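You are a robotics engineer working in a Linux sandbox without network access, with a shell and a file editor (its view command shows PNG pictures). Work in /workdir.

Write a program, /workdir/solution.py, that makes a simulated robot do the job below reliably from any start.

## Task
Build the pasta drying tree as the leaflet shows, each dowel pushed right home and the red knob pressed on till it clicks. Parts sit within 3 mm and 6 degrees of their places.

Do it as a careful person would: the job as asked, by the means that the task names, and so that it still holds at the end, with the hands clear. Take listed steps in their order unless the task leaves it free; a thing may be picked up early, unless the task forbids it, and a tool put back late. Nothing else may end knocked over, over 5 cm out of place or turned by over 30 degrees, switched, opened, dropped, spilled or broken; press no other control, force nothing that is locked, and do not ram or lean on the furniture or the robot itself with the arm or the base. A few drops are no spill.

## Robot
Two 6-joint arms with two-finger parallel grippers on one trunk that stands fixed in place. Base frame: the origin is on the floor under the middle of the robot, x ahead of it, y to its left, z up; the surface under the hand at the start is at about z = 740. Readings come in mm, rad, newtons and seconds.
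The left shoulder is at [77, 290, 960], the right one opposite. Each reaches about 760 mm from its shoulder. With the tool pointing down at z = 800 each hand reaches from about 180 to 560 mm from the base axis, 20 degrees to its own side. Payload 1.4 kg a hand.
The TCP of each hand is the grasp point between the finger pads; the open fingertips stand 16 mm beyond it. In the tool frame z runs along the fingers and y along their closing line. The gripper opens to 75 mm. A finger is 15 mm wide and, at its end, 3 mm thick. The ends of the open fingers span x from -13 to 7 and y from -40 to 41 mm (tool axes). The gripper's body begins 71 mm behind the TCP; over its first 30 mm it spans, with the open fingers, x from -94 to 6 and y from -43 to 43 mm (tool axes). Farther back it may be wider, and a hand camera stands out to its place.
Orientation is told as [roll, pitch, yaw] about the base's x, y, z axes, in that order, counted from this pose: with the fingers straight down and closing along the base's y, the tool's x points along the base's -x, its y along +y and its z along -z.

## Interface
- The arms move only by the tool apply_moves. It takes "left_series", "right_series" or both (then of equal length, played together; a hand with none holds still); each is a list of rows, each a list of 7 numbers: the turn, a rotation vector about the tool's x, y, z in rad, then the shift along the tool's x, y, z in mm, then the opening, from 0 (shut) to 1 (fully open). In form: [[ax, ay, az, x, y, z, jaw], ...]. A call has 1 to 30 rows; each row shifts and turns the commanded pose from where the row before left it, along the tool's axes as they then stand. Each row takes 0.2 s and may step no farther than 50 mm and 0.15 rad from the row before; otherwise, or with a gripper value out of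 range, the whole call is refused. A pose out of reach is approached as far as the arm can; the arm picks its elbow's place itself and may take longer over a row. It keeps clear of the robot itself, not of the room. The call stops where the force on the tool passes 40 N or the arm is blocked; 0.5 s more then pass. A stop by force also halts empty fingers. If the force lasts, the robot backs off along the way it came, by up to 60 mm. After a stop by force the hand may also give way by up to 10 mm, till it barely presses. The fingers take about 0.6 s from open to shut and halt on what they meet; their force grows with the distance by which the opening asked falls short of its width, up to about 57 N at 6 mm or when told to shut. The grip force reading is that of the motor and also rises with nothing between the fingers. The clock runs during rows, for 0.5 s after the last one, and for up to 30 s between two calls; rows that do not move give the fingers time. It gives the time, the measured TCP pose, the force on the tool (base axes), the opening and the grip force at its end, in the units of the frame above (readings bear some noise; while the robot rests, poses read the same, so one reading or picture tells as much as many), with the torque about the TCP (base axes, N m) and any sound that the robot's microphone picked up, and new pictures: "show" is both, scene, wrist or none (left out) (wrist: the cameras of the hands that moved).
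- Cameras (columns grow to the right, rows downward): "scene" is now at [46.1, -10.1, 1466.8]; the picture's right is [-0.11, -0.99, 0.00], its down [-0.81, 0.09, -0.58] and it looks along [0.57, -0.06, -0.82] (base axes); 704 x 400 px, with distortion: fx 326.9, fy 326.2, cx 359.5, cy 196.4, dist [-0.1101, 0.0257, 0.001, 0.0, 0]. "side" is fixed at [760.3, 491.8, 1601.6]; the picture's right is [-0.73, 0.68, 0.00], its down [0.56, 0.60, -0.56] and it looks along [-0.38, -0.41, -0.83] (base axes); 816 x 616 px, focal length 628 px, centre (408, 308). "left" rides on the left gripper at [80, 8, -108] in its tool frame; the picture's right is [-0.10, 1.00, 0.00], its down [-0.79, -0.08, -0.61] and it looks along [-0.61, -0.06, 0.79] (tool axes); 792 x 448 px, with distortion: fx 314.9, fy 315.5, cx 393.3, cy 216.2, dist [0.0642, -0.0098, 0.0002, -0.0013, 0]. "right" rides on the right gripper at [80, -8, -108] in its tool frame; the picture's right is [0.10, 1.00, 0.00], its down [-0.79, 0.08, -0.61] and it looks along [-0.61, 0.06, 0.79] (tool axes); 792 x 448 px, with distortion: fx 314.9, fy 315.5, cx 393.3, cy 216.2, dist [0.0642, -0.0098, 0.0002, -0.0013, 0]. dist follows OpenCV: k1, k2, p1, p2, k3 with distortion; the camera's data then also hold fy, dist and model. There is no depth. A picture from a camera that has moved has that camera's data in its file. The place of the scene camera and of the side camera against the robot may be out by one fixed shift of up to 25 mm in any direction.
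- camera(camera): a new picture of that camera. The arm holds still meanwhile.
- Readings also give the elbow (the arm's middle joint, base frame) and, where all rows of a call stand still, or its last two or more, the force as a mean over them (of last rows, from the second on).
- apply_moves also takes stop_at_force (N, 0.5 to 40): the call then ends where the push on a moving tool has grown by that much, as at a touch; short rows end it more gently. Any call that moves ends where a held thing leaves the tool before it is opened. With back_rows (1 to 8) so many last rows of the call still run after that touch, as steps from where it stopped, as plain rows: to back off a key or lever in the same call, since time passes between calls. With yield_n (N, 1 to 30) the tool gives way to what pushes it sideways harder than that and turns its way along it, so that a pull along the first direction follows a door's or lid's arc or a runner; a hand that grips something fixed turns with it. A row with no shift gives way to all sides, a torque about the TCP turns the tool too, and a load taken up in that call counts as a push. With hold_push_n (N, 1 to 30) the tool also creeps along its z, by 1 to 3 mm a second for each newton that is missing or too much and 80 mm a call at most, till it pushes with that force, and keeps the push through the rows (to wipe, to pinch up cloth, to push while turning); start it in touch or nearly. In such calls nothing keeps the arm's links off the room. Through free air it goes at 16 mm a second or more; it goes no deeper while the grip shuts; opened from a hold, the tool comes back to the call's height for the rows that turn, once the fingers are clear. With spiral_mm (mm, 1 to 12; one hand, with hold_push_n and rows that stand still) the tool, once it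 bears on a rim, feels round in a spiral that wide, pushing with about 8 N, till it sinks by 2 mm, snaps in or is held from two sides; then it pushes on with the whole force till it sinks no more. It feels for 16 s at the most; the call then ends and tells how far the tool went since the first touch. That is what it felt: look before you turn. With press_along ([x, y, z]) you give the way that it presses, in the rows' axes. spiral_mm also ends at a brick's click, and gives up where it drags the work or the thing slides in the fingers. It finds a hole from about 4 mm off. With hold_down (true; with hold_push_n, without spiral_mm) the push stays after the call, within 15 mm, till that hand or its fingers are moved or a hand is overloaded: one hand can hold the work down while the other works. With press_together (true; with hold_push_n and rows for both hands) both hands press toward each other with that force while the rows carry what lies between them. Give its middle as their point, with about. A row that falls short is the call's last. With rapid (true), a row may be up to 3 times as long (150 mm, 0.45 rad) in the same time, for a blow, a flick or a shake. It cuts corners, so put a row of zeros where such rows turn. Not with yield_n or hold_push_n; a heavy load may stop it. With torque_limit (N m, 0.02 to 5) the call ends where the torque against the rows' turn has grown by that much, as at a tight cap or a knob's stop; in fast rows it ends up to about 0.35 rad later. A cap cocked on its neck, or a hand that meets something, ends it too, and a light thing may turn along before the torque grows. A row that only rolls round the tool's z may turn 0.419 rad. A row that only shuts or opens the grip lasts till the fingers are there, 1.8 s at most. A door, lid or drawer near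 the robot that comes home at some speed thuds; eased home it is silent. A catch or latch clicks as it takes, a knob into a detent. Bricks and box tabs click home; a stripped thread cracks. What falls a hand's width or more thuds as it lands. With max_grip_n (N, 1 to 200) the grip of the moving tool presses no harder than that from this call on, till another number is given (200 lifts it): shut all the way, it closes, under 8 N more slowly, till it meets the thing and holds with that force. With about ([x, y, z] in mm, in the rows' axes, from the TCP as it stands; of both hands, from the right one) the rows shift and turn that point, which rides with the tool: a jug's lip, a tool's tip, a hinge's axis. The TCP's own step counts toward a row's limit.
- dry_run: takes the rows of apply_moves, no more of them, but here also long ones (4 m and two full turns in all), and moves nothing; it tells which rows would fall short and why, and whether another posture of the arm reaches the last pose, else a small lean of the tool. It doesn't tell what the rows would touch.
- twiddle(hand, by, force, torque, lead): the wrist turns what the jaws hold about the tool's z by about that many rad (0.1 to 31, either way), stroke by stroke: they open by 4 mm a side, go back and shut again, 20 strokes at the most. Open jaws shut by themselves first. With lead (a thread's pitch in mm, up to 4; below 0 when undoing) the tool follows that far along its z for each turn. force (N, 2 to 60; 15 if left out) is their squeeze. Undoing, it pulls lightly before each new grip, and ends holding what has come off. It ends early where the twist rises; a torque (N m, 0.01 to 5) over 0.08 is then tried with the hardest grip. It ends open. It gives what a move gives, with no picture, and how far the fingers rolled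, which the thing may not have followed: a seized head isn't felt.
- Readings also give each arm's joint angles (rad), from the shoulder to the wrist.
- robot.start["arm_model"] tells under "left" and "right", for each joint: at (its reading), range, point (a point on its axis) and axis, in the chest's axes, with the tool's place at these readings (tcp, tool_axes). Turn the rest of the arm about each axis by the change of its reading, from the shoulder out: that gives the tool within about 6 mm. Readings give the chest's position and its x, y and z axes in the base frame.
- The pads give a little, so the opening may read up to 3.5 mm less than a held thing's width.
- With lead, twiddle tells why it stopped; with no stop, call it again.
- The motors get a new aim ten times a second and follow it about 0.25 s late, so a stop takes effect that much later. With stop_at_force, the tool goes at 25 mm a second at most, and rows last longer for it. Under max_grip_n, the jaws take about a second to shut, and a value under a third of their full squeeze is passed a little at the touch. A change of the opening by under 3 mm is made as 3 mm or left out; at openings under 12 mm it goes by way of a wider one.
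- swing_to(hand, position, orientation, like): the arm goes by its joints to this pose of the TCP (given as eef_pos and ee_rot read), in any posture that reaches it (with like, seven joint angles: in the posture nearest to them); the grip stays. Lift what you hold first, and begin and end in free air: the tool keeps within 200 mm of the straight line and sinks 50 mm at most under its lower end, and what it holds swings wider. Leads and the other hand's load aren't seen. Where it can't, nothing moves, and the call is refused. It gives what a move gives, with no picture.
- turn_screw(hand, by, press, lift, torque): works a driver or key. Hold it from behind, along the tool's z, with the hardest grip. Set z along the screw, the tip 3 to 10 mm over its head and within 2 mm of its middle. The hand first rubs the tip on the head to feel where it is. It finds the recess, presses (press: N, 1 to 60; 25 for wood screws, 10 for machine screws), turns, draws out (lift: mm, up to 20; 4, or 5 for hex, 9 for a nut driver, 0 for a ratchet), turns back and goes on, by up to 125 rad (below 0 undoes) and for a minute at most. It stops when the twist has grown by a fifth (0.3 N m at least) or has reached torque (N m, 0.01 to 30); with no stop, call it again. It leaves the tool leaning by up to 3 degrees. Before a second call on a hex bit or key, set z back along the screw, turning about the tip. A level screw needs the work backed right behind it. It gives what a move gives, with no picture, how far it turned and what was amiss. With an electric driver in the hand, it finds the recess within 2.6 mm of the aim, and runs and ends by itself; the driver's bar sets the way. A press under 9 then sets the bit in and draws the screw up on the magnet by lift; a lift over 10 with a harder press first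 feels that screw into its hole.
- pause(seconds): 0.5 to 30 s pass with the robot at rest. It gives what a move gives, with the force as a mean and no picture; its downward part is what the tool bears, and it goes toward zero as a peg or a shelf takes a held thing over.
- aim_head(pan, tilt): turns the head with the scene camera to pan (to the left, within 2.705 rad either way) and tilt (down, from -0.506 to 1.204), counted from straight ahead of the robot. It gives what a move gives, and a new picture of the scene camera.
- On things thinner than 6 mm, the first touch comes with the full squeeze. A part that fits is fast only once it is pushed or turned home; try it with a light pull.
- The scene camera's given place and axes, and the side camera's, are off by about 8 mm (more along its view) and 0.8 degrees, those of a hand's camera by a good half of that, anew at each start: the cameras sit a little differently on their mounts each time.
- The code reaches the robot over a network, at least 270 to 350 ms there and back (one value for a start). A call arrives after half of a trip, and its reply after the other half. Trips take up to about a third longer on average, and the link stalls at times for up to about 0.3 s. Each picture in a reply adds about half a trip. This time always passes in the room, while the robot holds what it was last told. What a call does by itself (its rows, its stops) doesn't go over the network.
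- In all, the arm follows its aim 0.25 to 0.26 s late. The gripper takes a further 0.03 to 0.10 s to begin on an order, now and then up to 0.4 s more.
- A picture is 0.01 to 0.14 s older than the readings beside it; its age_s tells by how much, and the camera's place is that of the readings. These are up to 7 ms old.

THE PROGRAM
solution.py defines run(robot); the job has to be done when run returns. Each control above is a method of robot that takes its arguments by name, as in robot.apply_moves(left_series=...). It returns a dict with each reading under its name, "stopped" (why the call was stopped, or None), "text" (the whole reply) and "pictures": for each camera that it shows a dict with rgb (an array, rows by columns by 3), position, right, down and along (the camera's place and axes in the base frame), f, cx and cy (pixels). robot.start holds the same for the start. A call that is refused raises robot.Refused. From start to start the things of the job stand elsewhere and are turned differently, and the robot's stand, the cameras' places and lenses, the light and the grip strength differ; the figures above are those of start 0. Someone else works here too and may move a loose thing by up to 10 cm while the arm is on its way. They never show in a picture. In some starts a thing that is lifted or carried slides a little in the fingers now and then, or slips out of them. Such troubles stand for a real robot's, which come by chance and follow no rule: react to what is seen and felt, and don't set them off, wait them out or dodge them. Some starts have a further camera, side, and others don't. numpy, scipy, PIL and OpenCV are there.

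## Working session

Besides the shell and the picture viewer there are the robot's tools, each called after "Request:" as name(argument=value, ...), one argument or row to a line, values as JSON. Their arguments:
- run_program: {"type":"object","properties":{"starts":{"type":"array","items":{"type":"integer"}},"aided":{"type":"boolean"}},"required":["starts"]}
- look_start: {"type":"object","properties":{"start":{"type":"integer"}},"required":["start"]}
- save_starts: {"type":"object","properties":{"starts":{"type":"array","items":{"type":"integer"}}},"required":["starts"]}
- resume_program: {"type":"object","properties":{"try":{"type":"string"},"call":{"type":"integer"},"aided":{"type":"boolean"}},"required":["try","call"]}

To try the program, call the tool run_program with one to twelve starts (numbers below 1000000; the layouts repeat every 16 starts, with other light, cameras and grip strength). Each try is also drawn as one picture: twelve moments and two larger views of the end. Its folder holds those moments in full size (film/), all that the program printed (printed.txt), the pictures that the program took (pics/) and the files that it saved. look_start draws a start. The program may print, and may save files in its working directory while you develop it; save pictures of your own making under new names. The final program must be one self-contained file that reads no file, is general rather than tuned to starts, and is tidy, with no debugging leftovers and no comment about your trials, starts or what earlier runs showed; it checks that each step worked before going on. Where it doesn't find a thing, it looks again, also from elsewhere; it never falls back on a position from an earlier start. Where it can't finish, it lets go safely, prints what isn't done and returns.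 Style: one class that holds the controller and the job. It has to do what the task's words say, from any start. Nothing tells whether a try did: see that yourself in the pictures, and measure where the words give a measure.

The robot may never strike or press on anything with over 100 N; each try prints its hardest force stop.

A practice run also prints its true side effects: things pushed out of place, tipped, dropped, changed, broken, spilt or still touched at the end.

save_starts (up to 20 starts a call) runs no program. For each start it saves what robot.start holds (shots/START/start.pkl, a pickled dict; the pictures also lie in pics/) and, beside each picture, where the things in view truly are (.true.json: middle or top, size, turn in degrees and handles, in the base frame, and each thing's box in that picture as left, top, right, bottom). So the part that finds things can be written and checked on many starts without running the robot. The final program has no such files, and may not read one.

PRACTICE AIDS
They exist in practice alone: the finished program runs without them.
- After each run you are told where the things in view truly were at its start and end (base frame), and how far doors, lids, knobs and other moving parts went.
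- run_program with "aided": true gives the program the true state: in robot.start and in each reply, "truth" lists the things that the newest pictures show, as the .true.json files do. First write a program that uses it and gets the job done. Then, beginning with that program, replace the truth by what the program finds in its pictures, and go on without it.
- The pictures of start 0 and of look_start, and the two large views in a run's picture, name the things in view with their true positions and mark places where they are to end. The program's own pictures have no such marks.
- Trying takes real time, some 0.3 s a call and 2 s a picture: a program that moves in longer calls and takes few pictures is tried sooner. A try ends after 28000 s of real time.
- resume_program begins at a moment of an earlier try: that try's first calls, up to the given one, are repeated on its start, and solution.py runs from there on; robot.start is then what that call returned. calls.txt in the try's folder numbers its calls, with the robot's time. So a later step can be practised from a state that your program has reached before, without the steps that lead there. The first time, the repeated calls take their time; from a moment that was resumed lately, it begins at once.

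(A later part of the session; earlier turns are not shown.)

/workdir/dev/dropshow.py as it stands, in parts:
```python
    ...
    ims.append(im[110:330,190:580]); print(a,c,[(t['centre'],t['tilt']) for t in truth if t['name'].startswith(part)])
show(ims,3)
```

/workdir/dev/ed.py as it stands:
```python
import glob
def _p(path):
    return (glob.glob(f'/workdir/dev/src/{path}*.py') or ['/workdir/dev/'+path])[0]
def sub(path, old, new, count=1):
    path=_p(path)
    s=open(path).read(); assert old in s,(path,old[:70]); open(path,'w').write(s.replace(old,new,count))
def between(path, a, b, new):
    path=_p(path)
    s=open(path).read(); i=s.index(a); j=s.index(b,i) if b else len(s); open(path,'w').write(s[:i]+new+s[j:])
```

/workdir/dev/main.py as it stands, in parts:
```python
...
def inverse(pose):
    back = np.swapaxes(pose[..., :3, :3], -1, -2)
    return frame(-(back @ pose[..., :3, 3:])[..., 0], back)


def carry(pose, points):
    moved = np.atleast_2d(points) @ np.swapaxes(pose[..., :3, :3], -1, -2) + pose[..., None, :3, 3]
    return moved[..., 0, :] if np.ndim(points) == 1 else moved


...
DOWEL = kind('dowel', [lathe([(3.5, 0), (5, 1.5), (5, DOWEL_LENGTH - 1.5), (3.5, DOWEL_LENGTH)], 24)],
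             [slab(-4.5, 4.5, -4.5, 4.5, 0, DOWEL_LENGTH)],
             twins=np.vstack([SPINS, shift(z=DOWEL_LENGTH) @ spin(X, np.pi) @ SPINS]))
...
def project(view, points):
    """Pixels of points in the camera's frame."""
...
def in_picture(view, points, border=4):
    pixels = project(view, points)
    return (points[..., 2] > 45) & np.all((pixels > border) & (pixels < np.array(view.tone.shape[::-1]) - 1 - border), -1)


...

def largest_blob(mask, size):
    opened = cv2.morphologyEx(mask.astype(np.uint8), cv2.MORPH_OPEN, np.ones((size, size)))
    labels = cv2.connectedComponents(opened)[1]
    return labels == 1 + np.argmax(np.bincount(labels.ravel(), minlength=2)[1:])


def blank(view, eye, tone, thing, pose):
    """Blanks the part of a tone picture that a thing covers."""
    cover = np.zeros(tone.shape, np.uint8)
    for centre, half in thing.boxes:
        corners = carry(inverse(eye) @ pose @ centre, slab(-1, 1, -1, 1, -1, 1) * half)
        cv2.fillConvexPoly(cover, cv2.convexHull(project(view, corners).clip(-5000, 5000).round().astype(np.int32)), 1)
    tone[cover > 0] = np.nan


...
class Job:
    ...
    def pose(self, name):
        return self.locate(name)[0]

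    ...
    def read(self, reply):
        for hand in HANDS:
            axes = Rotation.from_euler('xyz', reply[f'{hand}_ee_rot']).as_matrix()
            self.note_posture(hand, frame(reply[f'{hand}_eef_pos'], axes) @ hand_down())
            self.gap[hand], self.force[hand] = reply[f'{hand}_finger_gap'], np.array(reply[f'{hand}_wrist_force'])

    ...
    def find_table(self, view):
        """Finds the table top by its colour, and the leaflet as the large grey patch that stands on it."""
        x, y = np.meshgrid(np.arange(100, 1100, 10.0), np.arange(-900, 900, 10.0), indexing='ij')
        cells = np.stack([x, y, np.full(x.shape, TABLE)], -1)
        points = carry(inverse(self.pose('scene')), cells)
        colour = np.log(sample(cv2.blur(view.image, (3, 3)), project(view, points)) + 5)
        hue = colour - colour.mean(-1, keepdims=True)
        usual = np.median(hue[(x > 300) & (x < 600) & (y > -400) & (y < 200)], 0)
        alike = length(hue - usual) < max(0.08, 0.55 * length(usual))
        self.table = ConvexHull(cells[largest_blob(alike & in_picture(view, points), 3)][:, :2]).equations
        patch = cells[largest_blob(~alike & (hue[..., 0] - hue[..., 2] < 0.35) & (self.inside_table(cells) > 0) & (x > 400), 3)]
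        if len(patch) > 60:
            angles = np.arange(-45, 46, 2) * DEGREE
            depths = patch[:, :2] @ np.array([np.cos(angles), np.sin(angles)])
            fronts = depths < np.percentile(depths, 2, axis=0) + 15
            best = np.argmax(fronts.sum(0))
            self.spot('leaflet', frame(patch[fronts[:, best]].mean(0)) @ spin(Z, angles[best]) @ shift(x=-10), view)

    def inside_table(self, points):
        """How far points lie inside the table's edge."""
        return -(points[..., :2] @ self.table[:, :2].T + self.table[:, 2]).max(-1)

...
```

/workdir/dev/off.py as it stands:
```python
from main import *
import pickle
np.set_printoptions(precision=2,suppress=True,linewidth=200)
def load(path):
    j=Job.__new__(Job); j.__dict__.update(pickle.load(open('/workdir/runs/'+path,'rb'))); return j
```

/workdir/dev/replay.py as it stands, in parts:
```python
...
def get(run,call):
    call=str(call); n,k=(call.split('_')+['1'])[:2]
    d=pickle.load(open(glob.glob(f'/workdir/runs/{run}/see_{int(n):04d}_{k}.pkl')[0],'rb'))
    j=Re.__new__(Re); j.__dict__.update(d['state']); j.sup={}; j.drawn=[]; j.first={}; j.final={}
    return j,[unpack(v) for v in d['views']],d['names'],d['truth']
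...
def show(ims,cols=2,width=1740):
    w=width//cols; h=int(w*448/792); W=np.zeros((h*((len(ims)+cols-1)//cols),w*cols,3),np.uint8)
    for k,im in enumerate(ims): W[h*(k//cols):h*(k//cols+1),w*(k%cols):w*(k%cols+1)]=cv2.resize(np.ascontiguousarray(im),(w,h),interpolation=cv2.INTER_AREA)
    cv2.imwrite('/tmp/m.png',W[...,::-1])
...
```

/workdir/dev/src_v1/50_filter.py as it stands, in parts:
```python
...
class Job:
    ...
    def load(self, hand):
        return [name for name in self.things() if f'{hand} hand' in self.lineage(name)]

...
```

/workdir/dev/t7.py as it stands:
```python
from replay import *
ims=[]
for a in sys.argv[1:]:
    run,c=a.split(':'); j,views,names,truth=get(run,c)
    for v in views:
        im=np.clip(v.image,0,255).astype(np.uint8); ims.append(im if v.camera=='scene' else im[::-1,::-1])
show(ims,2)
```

```bash
cd /workdir/dev; awk -F'[][ ]' '$2>=278 && $2<=330' ../runs/044_start38/notes.txt | grep -v CHECK | sed -E 's/ (cross|foot|plain|knob)=[0-9]+//g' | cut -c1-150; python t7.py 044_start38:278 044_start38:296 044_start38:302 044_start38:321 044_start38:323 044_start38:327 2>&1 | tail -1
```

```text
[278 502s] see s d1=100 d2=100 d3=100 d4=100 d5=100 d6=98 d8=100 drilled=94  0.6s
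[278 502s] see s d7=100  0.1s
[278 502s] LYING [('dowel', [492.0, -31.0, 907.0], -121.0, 23), ('dowel', [453.0, 116.0, 759.0], -68.0, 108)] [('dowel 7', array([450., 128., 746.]), 
[280 509s] see l d1=87 d2=90 d3=91 d4=96 d5=100 d6=100 d7=74 d8=100 drilled=83  1.0s
[280 509s] see l d7=81  0.2s
[283 521s] see r d1=84 d2=88 d3=77 d4=100 d5=84 d6=96 d7=41 d8=100 drilled=63 MISSED d7 1.2s
[283 521s] GRIP dowel 7 left p50@139 cost 5.9
[286 536s] see l d1=100 d2=100 d3=100 d4=92 d5=98 d6=87 d7=73 d8=100 drilled=100  0.5s
[288 539s] see l d1=100 d2=100 d3=100 d4=100 d5=98 d6=98 d7=67 d8=100 drilled=100  1.0s
[290 543s] miss left hand [ 0.2 -1.  -0.5] [-0.2 -0.1  0.1]
[291 544s] gap 8.3
[293 546s] see l d1=100 d2=100 d3=100 d4=82 d5=96 d6=88 d8=27 MISSED d8 0.8s
[293 546s] refit dowel 7 0.89 merit 63 28 69 68 61 55 55 51 1.2s
[296 564s] see l  0.2s
[296 564s] refit dowel 7 1.00 merit 65 42 73 63 73 96 96 44 1.1s
[296 564s] SLID dowel 7 [-36.6  -2.8  -4.3] [-0.8 10.7  0.8] 0.61
[302 573s] see l  0.1s
[302 573s] refit dowel 7 1.00 merit 36 44 61 72 96 95 24 23 1.8s
[302 573s] SLID dowel 7 [ 5.7 -1.1  1.3] [-0.3 -1.2 -0.3] 0.20
[305 579s] see l d7=100  1.1s
[305 579s] GRIP drilled right p68 [-0.  5. 70.] cost 0.6
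[310 601s] see r d2=100 d3=100 d4=100 d5=100 d6=100 drilled=95  0.3s
[312 604s] see r d3=100 d4=98 d5=100 d6=100 drilled=97  0.5s
[316 610s] miss right hand [ 0.  -0.8  0.2] [0.3 0.1 0.1]
[317 612s] gap 39.7
[318 612s] see r d3=89 d4=83 d5=100 d6=98 drilled=94  0.3s
[318 612s] GRIP dowel 7 left p50@139 cost 8.1
[321 632s] see l d7=63 d8=4 MISSED foot cross plain knob d8 0.6s
[323 639s] see l d7=37 d8=8 MISSED foot cross plain knob d7 d8 0.5s
[323 639s] see l d7=18 MISSED d7 0.3s
[323 639s] FAIL dowel 2 RuntimeError('the dowel is not where it was') confirm:1470 < take_hold:1530 < take_hold:2137 < pick_up:1567 < fetch:1691 < bri
[327 648s] see r d1=98 d2=95 d3=88 d4=100 drilled=23 MISSED drilled 0.6s
[327 648s] see r drilled=23 MISSED drilled 0.2s
[327 648s] FAIL dowel 2 RuntimeError('the drilled post is not where it was') confirm:1470 < release_tree:1860 < give_back:1963 < recover:1984 < <lambd
```

```bash
cd /workdir/dev; python - <<'E'
s=open('t7.py').read().replace('show(ims,2)','show(ims,3)'); open('t7.py','w').write(s)
E
python t7.py 044_start38:278 044_start38:305 044_start38:318 044_start38:321 044_start38:323 044_start38:327 044_start35:253 044_start43:381 044_start43:384 2>&1 | tail -1; grep -E "^\[38[1-6] " ../runs/044_start43/notes.txt | cut -c1-150; python - <<'E'
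from replay import *
for c in (305,318,321,323):
    j,v,n,t=get('044_start38',c)
    print(c,'site',j.site,'d7',carry(j.pose('dowel 7'),DOWEL.middle).round(),j.pose('dowel 7')[:3,2].round(2),'L',j.pose('left hand')[:3,3].round(),j.joints['left'].round(2),'R',j.pose('right hand')[:3,3].round(),[(x['name'],x['centre']) for x in t if x['name'] in ('drilled post',)])
E
```

```text
[381 712s] see s cross=99 d1=100 d2=81 d3=97 d4=100 d5=98 d7=97 d8=85 drilled=83 foot=96 knob=90 plain=87  0.7s
[381 712s] see s d6=56  0.1s
[381 712s] LYING [('dowel', [444.0, 28.0, 907.0], 59.0, 45), ('dowel', [438.0, 334.0, 771.0], -153.0, 0)] [('dowel 6', array([202., 224., 745.]), arra
[384 723s] see l cross=100 d2=100 d6=61 drilled=90 foot=96 plain=97  0.7s
[384 723s] see l d6=62  0.1s
[386 730s] see r cross=100 d1=66 d3=98 d4=89 d6=6 d7=87 d8=90 drilled=100 foot=100 plain=100 MISSED d6 0.9s
[386 730s] TOW dowel 6
[386 730s] FAIL dowel 2 RuntimeError('no hand reaches the dowel') tow:1673 < tow:2100 < put_aside:1646 < clear_site:1915 < add_dowel:1886
[386 730s] CHECKPOINT failed
305 site [ 440. -100.] d7 [ 419. -298.  743.] [-0.86  0.52 -0.  ] L [ 336. -249.  790.] [-1.24  1.06  1.14  0.11 -0.53 -0.43] R [ 203. -471.  996.] [('drilled post', [449.0, -103.0, 953.0])]
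318 site [ 440. -100.] d7 [ 424. -294.  743.] [-0.86  0.5  -0.  ] L [193. 470. 999.] [ 0.9  -0.18  1.89  1.22  0.    0.01] R [ 441. -102.  934.] [('drilled post', [449.0, -103.0, 954.0])]
321 site [ 440. -100.] d7 [ 424. -294.  743.] [-0.86  0.5  -0.  ] L [ 382. -161.  774.] [-1.15  1.08  1.13  0.35 -0.69 -0.36] R [ 475. -131.  951.] [('drilled post', [474.0, -145.0, 972.0])]
323 site [ 440. -100.] d7 [ 424. -294.  743.] [-0.86  0.5  -0.  ] L [ 396. -167.  765.] [-1.15  1.18  0.95  0.45 -0.7  -0.34] R [ 476. -134.  950.] [('drilled post', [473.0, -149.0, 972.0])]
```

View /tmp/m.png

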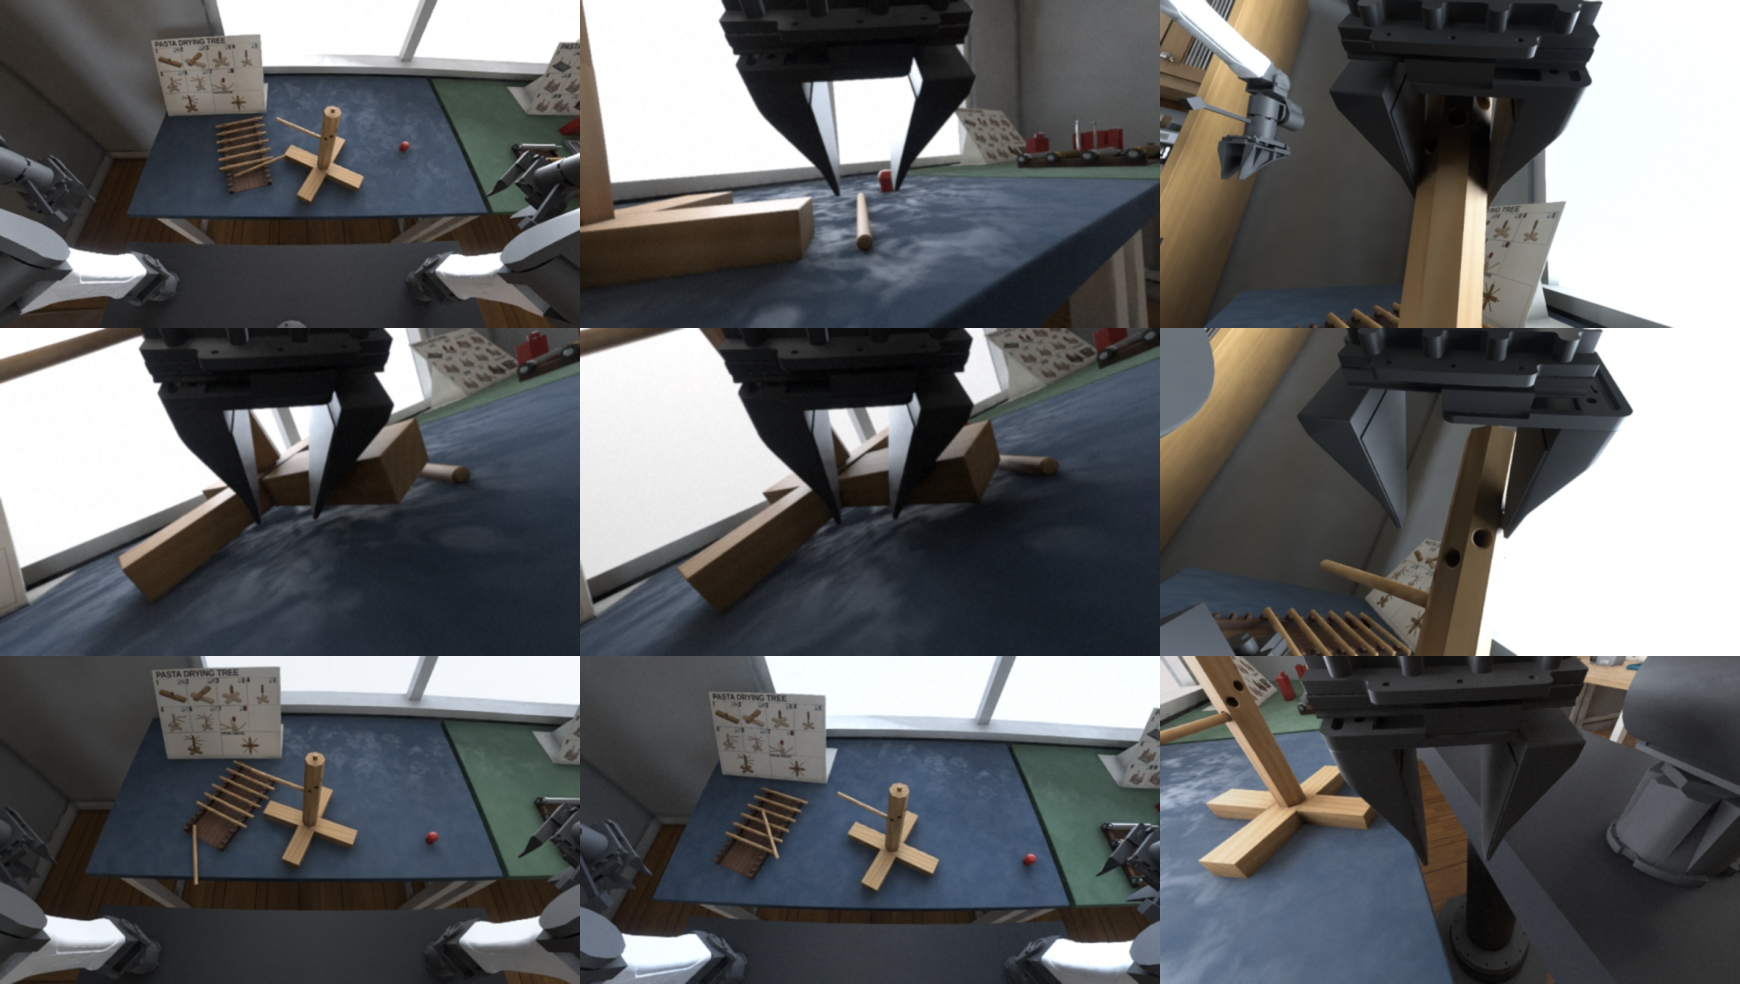

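```bash
cd /workdir/dev; awk -F'[][ ]' '$2>=350 && $2<=460' ../runs/044_start46/notes.txt | grep -v CHECK | sed -E 's/ (cross|foot|plain|knob)=[0-9]+//g; s/ d[1-8]=(100|9[0-9])//g' | grep -vE "true|lean" | cut -c1-110 | awk 'NR<28 || NR>58'; python - <<'E'
from replay import *
j,v,n,t=get('044_start43',381); 
x,y=np.meshgrid(np.arange(100,1100,10.),np.arange(-900,900,10.)); ins=j.inside_table(np.stack([x,y],-1))>0; print('table 43',x[ins].min(),x[ins].max(),y[ins].min(),y[ins].max())
for s in (32,33,35,37,38,39,40,41,42,44,46):
    f=sorted(glob.glob(f'/workdir/runs/044_start{s}/state_*.pkl'))[-1]; j.table=pickle.load(open(f,'rb'))['table']; ins=j.inside_table(np.stack([x,y],-1))>0; print(s,x[ins&(np.abs(y)<200)].min(),x[ins].max(),y[ins].min(),y[ins].max(),end=' | ')
E
```

```text
[354 588s] see r d2=78 d3=89 drilled=100  0.4s
[357 600s] see s drilled=83  0.6s
[358 604s] see s drilled=90  0.6s
[359 607s] see s drilled=91  0.7s
[362 614s] see r drilled=90  0.6s
[365 621s] see l d1=62 d2=65 d3=65 d4=86 drilled=100  0.9s
[365 621s] see l  0.1s
[366 626s] LYING [('dowel', [491.0, 2.0, 908.0], 57.0, 15), ('dowel', [456.0, 407.0, 759.0], -103.0, 68)] [] [
[368 629s] see l d1=89 d2=89  0.7s
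[368 629s] see l d7=45  0.2s
[370 635s] see r d1=62 d2=79 d7=46 d8=62 drilled=64  0.5s
[370 635s] GRIP drilled right p68 [-0.  5. 70.] cost 0.5
[373 642s] see r d2=80 d3=84 d4=84 d7=33 drilled=100 MISSED d7 1.0s
[375 646s] see r d2=73 d7=45 drilled=98  0.6s
[379 652s] miss right hand [-0.7 -0.6  0.1] [ 0.3 -0.1 -0.1]
[380 653s] gap 39.8
[381 653s] see r d2=74 d3=70 d7=77 drilled=100  0.6s
[381 653s] GRIP dowel 7 left p50@179 cost 4.8
[383 659s] see l d1=77 d7=55  0.6s
[385 662s] see l d2=89 d4=73 d7=29 MISSED d7 0.7s
[385 662s] see l  0.1s
[389 669s] miss left hand [-0.4 -2.8  0.6] [ 0.4 -0.  -0.3]
[390 670s] gap 8.8
[393 674s] see l d2=88 d3=72 d4=85 d5=72 d8=31 MISSED d8 0.5s
[393 674s] refit dowel 7 0.94 merit 71 86 82 82 51 76 27 59 2.4s
[393 674s] SLID dowel 7 [26.7 -5.8  3.8] [ 0.5 -7.  -0.3] 0.57
[397 686s] see lr d2=54 d3=38 d4=47 d5=18 d6=68 d8=5 drilled=99 MISSED d3 d5 d8 1.5s
[418 735s] miss dowel 7 [-4.5 -7.1 61.3] [0.3 2.4 2.4]
[422 745s] see lr d1=57 d2=47 d3=67 d4=71 d5=37 d8=37 drilled=98 MISSED d5 d8 1.2s
[422 745s] refit dowel 7 0.94 merit 55 84 85 86 86 85 79 79 2.4s
[422 745s] SLID dowel 7 [11.9  0.2  0.6] [ 0.1 -4.5  0.4] 0.86
[422 745s] miss dowel 7 [ -8.5 -13.   58.4] [4.9 0.9 2.4]
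[426 754s] see lr d1=60 d2=53 d3=77 d4=40 d5=35 d8=32 drilled=96 MISSED d4 d5 d8 1.1s
[426 754s] refit dowel 7 0.93 merit 56 81 82 83 83 82 70 46 2.8s
[426 754s] SLID dowel 7 [5.7 0.4 0.3] [ 0.1 -2.   0.4] 0.57
[426 754s] miss dowel 7 [-6.  -7.4 23.5] [0.6 2.9 2.2]
[429 761s] see lr d1=58 d2=65 d3=74 d4=39 d5=26 d8=15 drilled=98 MISSED d4 d5 d8 1.8s
[429 761s] refit dowel 7 0.96 merit 61 60 77 80 80 80 70 48 2.3s
[429 761s] SLID dowel 7 [ 4.5 -0.   0.1] [ 0.  -1.8  0.4] 0.53
[429 761s] miss dowel 7 [-5.8 -7.4 23.1] [0.8 3.  2.3]
[432 767s] see lr d1=62 d2=64 d3=65 d4=72 d5=39 d8=15 drilled=100 MISSED d5 d8 1.5s
[432 767s] refit dowel 7 0.95 merit 67 51 80 80 80 81 68 49 2.8s
[432 767s] miss dowel 7 [-6.2 -8.  22.3] [2.  2.5 2.4]
[435 774s] see lr d1=50 d2=57 d3=55 d4=72 d5=26 d8=12 drilled=96 MISSED d5 d8 2.1s
[435 774s] refit dowel 7 0.92 merit 56 50 78 79 79 79 77 79 2.7s
[435 774s] SLID dowel 7 [ 5.8 -0.8  0.1] [-0.2 -2.2  0.5] 0.92
[435 774s] miss dowel 7 [-6.4 -7.6 22. ] [0.4 2.6 2.7]
[438 780s] see lr d1=67 d2=58 d3=73 d4=54 d5=30 d8=38 drilled=96 MISSED d5 d8 0.9s
[438 780s] refit dowel 7 0.93 merit 70 60 80 80 81 80 80 80 3.7s
[438 780s] miss dowel 7 [-6.2 -7.9 21.5] [0.9 3.  2.3]
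[441 786s] see lr d1=64 d2=52 d3=66 d4=72 d5=48 d8=7 drilled=98 MISSED d8 1.0s
[441 786s] refit dowel 7 0.94 merit 76 0.1s
[441 786s] miss dowel 7 [-6.2 -8.1 21.5] [1.2 4.1 2.1]
[444 790s] see lr d1=63 d2=54 d3=74 d4=66 d5=50 d8=42 drilled=96  0.8s
[444 790s] refit dowel 7 0.91 merit 73 61 76 76 76 76 76 76 2.1s
[444 790s] miss dowel 7 [-8.3 -7.1 21.7] [0.9 4.1 2.4]
[444 790s] miss dowel 7 [-9.1 -7.1 57.7] [0.9 4.1 2.4]
[445 796s] TEXT ['left hand out of reach, approached as far as the arm can: row 8 (row 8: the arm would meet t
[445 796s] FAIL dowel 2 RuntimeError('the robot cut a move short') send:1255 < advance:1302 < enter:1758 < mou
[446 799s] miss dowel 7 [ -8.4 -10.3  59.2] [4.9 3.6 1.9]
[449 807s] see l d1=21 d2=58 d3=83 d4=38 d5=12 d8=21 MISSED d1 d4 d5 d8 0.5s
[449 807s] refit dowel 7 1.00 merit 78 0.1s
[449 807s] SLID dowel 7 [0.1 4.7 0.6] [ 1.5 -0.5  0. ] 1.00
[455 821s] see l d2=82 d3=73 d4=74 d5=72 d8=68  0.4s
[455 821s] refit dowel 7 1.00 merit 77 0.1s
[458 826s] see l d1=41 d3=51 d4=47 d5=71 d7=3 d8=65 MISSED d1 d7 0.5s
[458 826s] see l d7=3 MISSED d7 0.1s
[458 826s] FAIL dowel 2 RuntimeError('the dowel is not where it was') confirm:1470 < set_down:1604 < give_back
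table 43 210.0 910.0 -560.0 660.0
32 220.0 940.0 -690.0 540.0 | 33 180.0 870.0 -600.0 580.0 | 35 300.0 1030.0 -620.0 620.0 | 37 200.0 900.0 -690.0 530.0 | 38 300.0 1010.0 -650.0 560.0 | 39 170.0 850.0 -600.0 310.0 | 40 170.0 860.0 -560.0 680.0 | 41 280.0 970.0 -500.0 690.0 | 42 240.0 980.0 -480.0 790.0 | 44 170.0 860.0 -540.0 680.0 | 46 300.0 1010.0 -520.0 710.0 | 
```

```bash
cd /workdir/dev; python t7.py 044_start46:357 044_start46:368 044_start46:385 044_start46:393 044_start46:429 044_start46:449 044_start46:455 044_start46:458 2>&1 | tail -1
```

```text
(no output)
```

View /tmp/m.png

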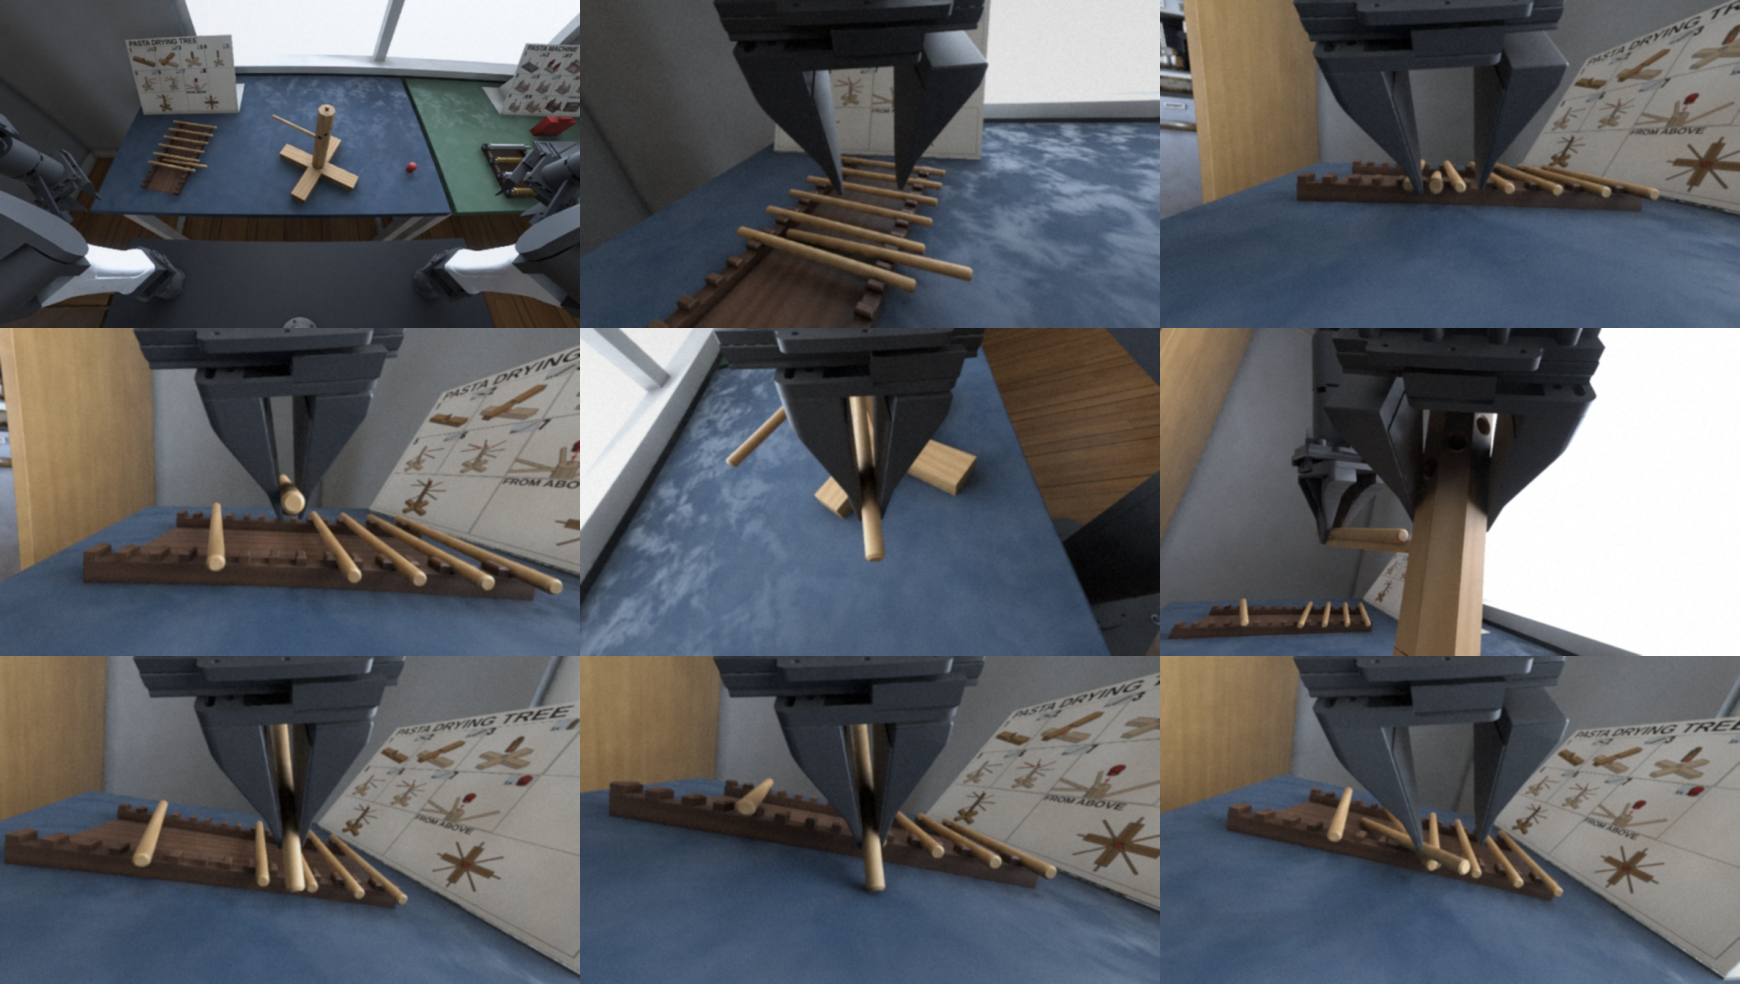

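```bash
cd /workdir/dev; grep -E "LYING|STEP|see s|FAIL|GRIP" ../runs/044_start39/notes.txt | head -12 | cut -c1-200; cat > t10.py <<'E'
from replay import *
ims=[]
x,y=np.meshgrid(np.arange(100,1100,10.),np.arange(-900,900,10.))
for d in sorted(glob.glob('/workdir/runs/04[0-4]_*')):
    f=sorted(glob.glob(d+'/see_*_1.pkl'))[0]; run=d.split('/')[-1]
    j,v,n,t=get(run,f[-10:-6]); ins=j.inside_table(np.stack([x,y],-1))>0
    worst=min(j.inside_table(np.array(e['centre'])) for e in t if e['name'] in('dowel','top knob','cross bar','plain post','drilled post','pegged foot bar'))
    if worst<25: print(run,round(worst),x[ins].min(),x[ins].max(),y[ins].min(),y[ins].max())
    if run=='044_start39':
        im=np.clip(v[0].image,0,255).astype(np.uint8).copy(); P=np.c_[x[ins],y[ins],np.full(ins.sum(),740.)][::3]
        for p in project(v[0],carry(inverse(j.pose('scene')),P)).round().astype(int):
            if 0<=p[1]<400 and 0<=p[0]<704: im[p[1],p[0]]=(0,255,0)
        ims.append(im)
show(ims,1,1100)
E
python t10.py
```

```text
[0 0s] STEP finding the parts
[10 16s] see s   0.0s
[10 16s] see s foot=99  0.6s
[10 16s] see s cross=100  0.5s
[10 16s] see s drilled=98  0.3s
[10 16s] see s plain=89  0.4s
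[10 16s] see s knob=96  0.4s
[10 16s] see s d1=16 MISSED d1 0.6s
[10 16s] see s d2=15 MISSED d2 0.4s
[10 16s] see s d3=17 MISSED d3 0.4s
[10 16s] see s d4=44  0.4s
[10 16s] see s d5=17 MISSED d5 0.4s
040_start10 19 260.0 970.0 -490.0 750.0
040_start7 25 210.0 940.0 -660.0 600.0
041_start10 19 260.0 970.0 -490.0 750.0
041_start7 25 210.0 940.0 -660.0 600.0
042_start10 19 260.0 970.0 -490.0 750.0
042_start7 25 210.0 940.0 -660.0 600.0
043_start10 19 260.0 970.0 -490.0 750.0
043_start7 25 210.0 940.0 -660.0 600.0
044_start39 -75 170.0 850.0 -600.0 310.0
```

View /tmp/m.png

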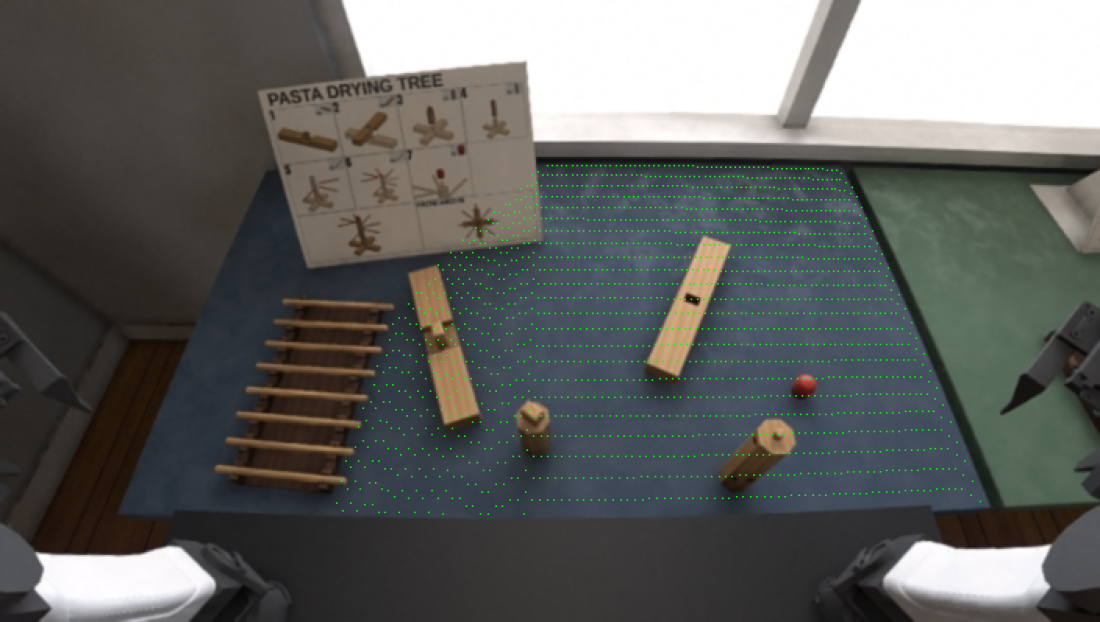

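```bash
cd /workdir/dev; python - <<'E'
from ed import *
between('40','def largest_blob','def blank','''def patches(mask, share=1.0):
    """The largest patch of a mask, and those that have at least this share of its size."""
    labels = cv2.connectedComponents(cv2.morphologyEx(mask.astype(np.uint8), cv2.MORPH_OPEN, np.ones((3, 3))))[1]
    sizes = np.bincount(labels[labels > 0], minlength=1)
    return (sizes >= max(share * sizes.max(), 1))[labels]


''')
sub('55','cells[largest_blob(alike & in_picture(view, points), 3)]','cells[patches(alike & in_picture(view, points), 0.04)]')
sub('55','''cells[largest_blob(~alike & (hue[..., 0] - hue[..., 2] < 0.35) & (self.inside_table(cells) > 0) & (x > 400), 3)]''','''cells[patches(~alike & (hue[..., 0] - hue[..., 2] < 0.35) & (self.inside_table(cells) > 0) & (x > 400))]''')
E
cat src/[1-8]*.py > main.py; ls ../shots | wc -l; ls ../runs/039_start100/pics | head -8; cat survey_test.py | head -40; cat off.py
```

```text
20
000_left.json
000_left.png
000_right.json
000_right.png
000_scene.json
000_scene.png
000_side.json
000_side.png
import sys,json,pickle,time
from main import *
np.set_printoptions(precision=0,suppress=True,linewidth=200)
TRUE = {'pegged foot bar': 'foot', 'cross bar': 'cross', 'plain post': 'plain', 'drilled post': 'drilled', 'top knob': 'knob'}
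for s in (map(int,sys.argv[1:]) if sys.argv[1:] else range(16)):
    st=pickle.load(open(f'/workdir/shots/{s}/start.pkl','rb')); T=json.load(open(f'/workdir/shots/{s}/pics/000_scene.true.json'))
    T=T if isinstance(T,list) else T.get('things',T)
    t=time.time(); j=Job(Box(start=st)); v=view_of('scene',st['pictures']['scene']); j.values['neck']=v.given
    j.find_table(v); j.pick_out(v); out=[]
    for x in T:
        n=TRUE.get(x['name'])
        if n in j.things():
            e=length((j.pose(n)[:2,3]-x['centre'][:2]))
            if e>35: out.append(f'{n} off {e:.0f}')
    print(s,'lost',sorted(j.lost),out,f'{time.time()-t:.0f}s')
from main import *
import pickle
np.set_printoptions(precision=2,suppress=True,linewidth=200)
def load(path):
    j=Job.__new__(Job); j.__dict__.update(pickle.load(open('/workdir/runs/'+path,'rb'))); return j
```

```bash
cd /workdir/dev; ls; wc -l src/*.py; cat src/40_pictures.py
```

```text
armdraw.py
base.py
build.sh
cal.pkl
cal2.pkl
cal3.py
debug.py
dims.py
dropshow.py
droptest.py
dry.py
dry2.py
dry3.py
dry4.py
dry5.py
dry6.py
ed.py
entries.py
entries2.py
fake.py
fake2.py
fake3.py
fake_lying.py
fin.py
fingerfit.py
fingerfit2.py
fitlib.py
fk.sh
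forces.py
hist.py
hook.py
kin.py
knobfit.py
knobtest.py
last.sh
lay.py
main.py
mem.py
mem2.py
mon.sh
mon.txt
mont.py
mounts.pkl
multi.py
off.py
pair.py
replay.py
rs.sh
script.py
script_dowel.py
script_drop.py
script_drop2.py
script_drop3.py
script_drop4.py
script_mount.py
script_push.py
script_run.py
slid.pkl
slid.py
slid1.py
slid2.py
solution_v5.py
src
src_v1
src_v2
src_v3
src_v4
src_v5
src_v6a
src_v6b
src_v6c
survey_test.py
t.py
t10.py
t2.py
t3.py
t4.py
t5.py
t6.py
t7.py
t8.py
t9.py
verd.pkl
verd.py
verd2.py
vis.py
zoom.py
   108 src/10_geometry.py
   100 src/20_robot.py
   243 src/30_shapes.py
   156 src/40_pictures.py
   334 src/50_filter.py
   216 src/55_survey.py
   207 src/60_motion.py
   108 src/70_steps.py
   224 src/75_carry.py
   197 src/80_join.py
   124 src/85_job.py
     3 src/90_run.py
  2020 total
# ---------------------------------------------------------------------------------------------- pictures

def view_of(camera, picture):
    """A picture made ready for measuring. Its tone is high on wood and on the knob, and low on the table."""
    axes = Rotation.from_matrix(np.c_[picture['right'], picture['down'], picture['along']]).as_matrix()
    image = cv2.GaussianBlur(np.asarray(picture['rgb'], np.float32), (0, 0), 0.7)
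    red, _, blue = np.moveaxis(np.log(image + 15), -1, 0)
    return Box(camera=camera, image=image, tone=red - blue + 0.5 * np.minimum(blue, 4.3),
               given=frame(picture['position'], axes), focal=np.array([picture['f'], picture.get('fy', picture['f'])]),
               centre=np.array([picture['cx'], picture['cy']]) - 0.5, dist=np.asarray(picture.get('dist', np.zeros(5)), float))


def project(view, points):
    """Pixels of points in the camera's frame."""
    depth = np.maximum(points[..., 2], 1e-3)
    x, y = points[..., 0] / depth, points[..., 1] / depth
    k1, k2, p1, p2, k3 = view.dist
    r2 = np.minimum(x * x + y * y, 2.5)
    gain = 1 + r2 * (k1 + r2 * (k2 + r2 * k3))
    bent = (x * gain + 2 * p1 * x * y + p2 * (r2 + 2 * x * x), y * gain + p1 * (r2 + 2 * y * y) + 2 * p2 * x * y)
    return np.stack(bent, -1) * view.focal + view.centre


def in_picture(view, points, border=4):
    pixels = project(view, points)
    return (points[..., 2] > 45) & np.all((pixels > border) & (pixels < np.array(view.tone.shape[::-1]) - 1 - border), -1)


def sample(image, pixels, method=cv2.INTER_LINEAR):
    """Values of an image at a two-dimensional array of pixels."""
    pixels = np.clip(pixels, -5000, 5000).astype(np.float32)
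    return cv2.remap(image, pixels[..., 0], pixels[..., 1], method, borderMode=cv2.BORDER_REPLICATE)


def hidden(points, eye, solids, margin):
    """Which points lie behind one of the solids, grown by margin, as seen from eye."""
    covered = np.zeros(len(points), bool)
    for planes in solids:
        start = planes[:, :3] @ eye + planes[:, 3] - margin
        slope = (points - eye) @ planes[:, :3].T
        cross = -start / np.where(np.abs(slope) < 1e-9, 1e-9, slope)
        covered |= np.where(slope < -1e-9, cross, 0).max(1) < np.where(slope < -1e-9, 1, cross).min(1).clip(None, 1)
    return covered


def visible(view, points, blockers):
    """Which points of the camera's frame show. blockers: (solids, their pose in that frame, margin)."""
    shown = in_picture(view, points)
    for solids, pose, margin in blockers:
        if shown.any():
            back = inverse(pose)
            shown[shown] = ~hidden(carry(back, points[shown]), back[:3, 3], solids, margin)
    return shown


def outline(view, model, pose, blockers=()):
    """The numbers of a shape's edge samples that show, and which of them lie on its silhouette."""
    sight = inverse(pose)[:3, 3] - model.points
    first, second = np.sum(sight * model.first, 1) > 0, np.sum(sight * model.second, 1) > 0
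    picks = np.flatnonzero(np.where(model.smooth, first ^ second, first | second))
    points = model.points[picks] + model.sunk[picks, None] * unit(sight[picks])
    picks = picks[visible(view, carry(pose, points), [(model.solids, pose, -0.05), *blockers])]
    return picks, (first ^ second)[picks]


def trace(view, model, pose, picks):
    """Where edge samples lie in the picture, their outward normals, and how they move with the shape's pose."""
    points = carry(pose, model.points[picks])
    pixels = project(view, points)
    by_shift = np.stack([project(view, points + 0.01 * axis) - pixels for axis in (X, Y, Z)], -1) * 100
    along = unit(np.einsum('nij,nj->ni', by_shift, model.tangents[picks] @ pose[:3, :3].T))
    outward = np.einsum('nij,nj->ni', by_shift, (model.first[picks] + model.second[picks]) @ pose[:3, :3].T)
    normals = np.c_[-along[:, 1], along[:, 0]]
    normals *= np.where(np.sum(outward * normals, 1) < 0, -1, 1)[:, None]
    return Box(pixels=pixels, normals=normals, scale=view.focal[0] / points[:, 2],
               slopes=np.concatenate([by_shift, np.cross(points[:, None], by_shift)], -1))


def edges_near(view, line, reach):
    """For each sample the three strongest edges within reach.

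    Gives their offsets along its normal and, from 0 to 1, how clear they are and how much like wood on their inner side.
    """
    steps = np.arange(-reach - 2, reach + 2.01, 0.5)
    across = line.pixels[:, None] + steps[:, None] * line.normals[:, None]
    along = (line.normals[:, ::-1] * (1, -1))[:, None]
    profile = sum(sample(view.image, across + side * along, cv2.INTER_CUBIC) for side in (-1.5, 0, 1.5)).clip(0) / 3
    slope = length(profile[:, 4:-2] - profile[:, 2:-4])
    before, middle, after = slope[:, :-2], slope[:, 1:-1], slope[:, 2:]
    peaks = np.where((middle > before) & (middle >= after), middle, 0)
    places = steps[4:-4] + 0.25 * (before - after) / np.minimum(before - 2 * middle + after, -1e-6)
    warmth = np.log((profile[:, :-8, 0] + 5) / (profile[:, :-8, 2] + 5))
    peaks, places, warmth = (np.take_along_axis(values, np.argsort(-peaks, 1)[:, :3], 1) for values in (peaks, places, warmth))
    strength = peaks * np.clip(110 / (profile.mean((1, 2)) + 25), 0.9, 2.2)[:, None]
    trust = np.clip(strength / 14 - 0.15, 0, 1) * (0.7 + 0.3 * strength / (strength[:, :1] + 1e-6))
    return places, trust, np.clip(0.3 + 3.5 * warmth, 0.3, 1)


def contrast(tone, inner, outer):
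    """From -1 to 1: how much more like wood the inner pixels are than the outer ones; 0 where the tone is blanked."""
    return np.nan_to_num(np.tanh((sample(tone, inner) - sample(tone, outer)) / 0.4))


def relief(view, tone, inner, outer):
    """Like contrast, but for wood that lies on wood: where the outer pixels are blanked, any change of shade counts."""
    inside, outside = (np.log(sample(view.image, pixels) + 15) for pixels in (inner, outer))
    shade = np.tanh(length(inside - outside) / 0.4) * np.sign(inside[..., 0] - inside[..., 2] - 0.2)
    return np.where(np.isnan(sample(tone, outer)), 0.5 * shade, contrast(tone, inner, outer))


def scan(view, eye, rate, thing, stances, spots):
    """Tries a thing in every stance on every spot; gives each spot's best pose and how its silhouette is rated."""
    back, model, scores = inverse(eye), thing.rough, []
    gap = min(7.0, thing.boxes[0][1].min() + 1.5)
    for stance in stances:
        points = carry(stance, model.points) + spots[:, None]
        tangents, first, second = (v @ stance[:3, :3].T for v in (model.tangents, model.first, model.second))
        sight = eye[:3, 3] - points
        rim = (np.sum(sight * first, -1) > 0) ^ (np.sum(sight * second, -1) > 0)
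        used = rim.any(0)
        outward = unit(np.cross(tangents[used], sight[:, used]))
        outward *= gap * np.sign(np.sum(outward * (first + second)[used], -1, keepdims=True))
        inner, outer = (project(view, carry(back, points[:, used] + side * outward)) for side in (-0.7, 1))
        scores.append(np.sum(rate(inner, outer) * rim[:, used], 1) / rim.sum(1))
    return frame(spots) @ stances[np.argmax(scores, 0)], np.max(scores, 0)


def patches(mask, share=1.0):
    """The largest patch of a mask, and those that have at least this share of its size."""
    labels = cv2.connectedComponents(cv2.morphologyEx(mask.astype(np.uint8), cv2.MORPH_OPEN, np.ones((3, 3))))[1]
    sizes = np.bincount(labels[labels > 0], minlength=1)
    return (sizes >= max(share * sizes.max(), 1))[labels]


def blank(view, eye, tone, thing, pose):
    """Blanks the part of a tone picture that a thing covers."""
    cover = np.zeros(tone.shape, np.uint8)
    for centre, half in thing.boxes:
        corners = carry(inverse(eye) @ pose @ centre, slab(-1, 1, -1, 1, -1, 1) * half)
        cv2.fillConvexPoly(cover, cv2.convexHull(project(view, corners).clip(-5000, 5000).round().astype(np.int32)), 1)
    tone[cover > 0] = np.nan


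def darkness(view, thing, pose, blockers=()):
    """How dark the picture is where a thing at this pose (in the camera's frame) has its holes, summed over them."""
    total = 0.0
    for pit in thing.pits:
        mouth = pose @ pit
        facing = -unit(mouth[:3, 3]) @ mouth[:3, 2]
        points = carry(mouth, np.array([(0, 0, 0.2), (16, 0, 0.2), (-16, 0, 0.2)]))
        if facing > 0.2 and visible(view, points[:1], blockers)[0]:
            hole, *beside = np.log(sample(view.image, project(view, points)[None])[0, :, 0] + 10)
            total += np.clip(np.mean(beside) - hole, 0, 1.5) - 0.25
    return total
```

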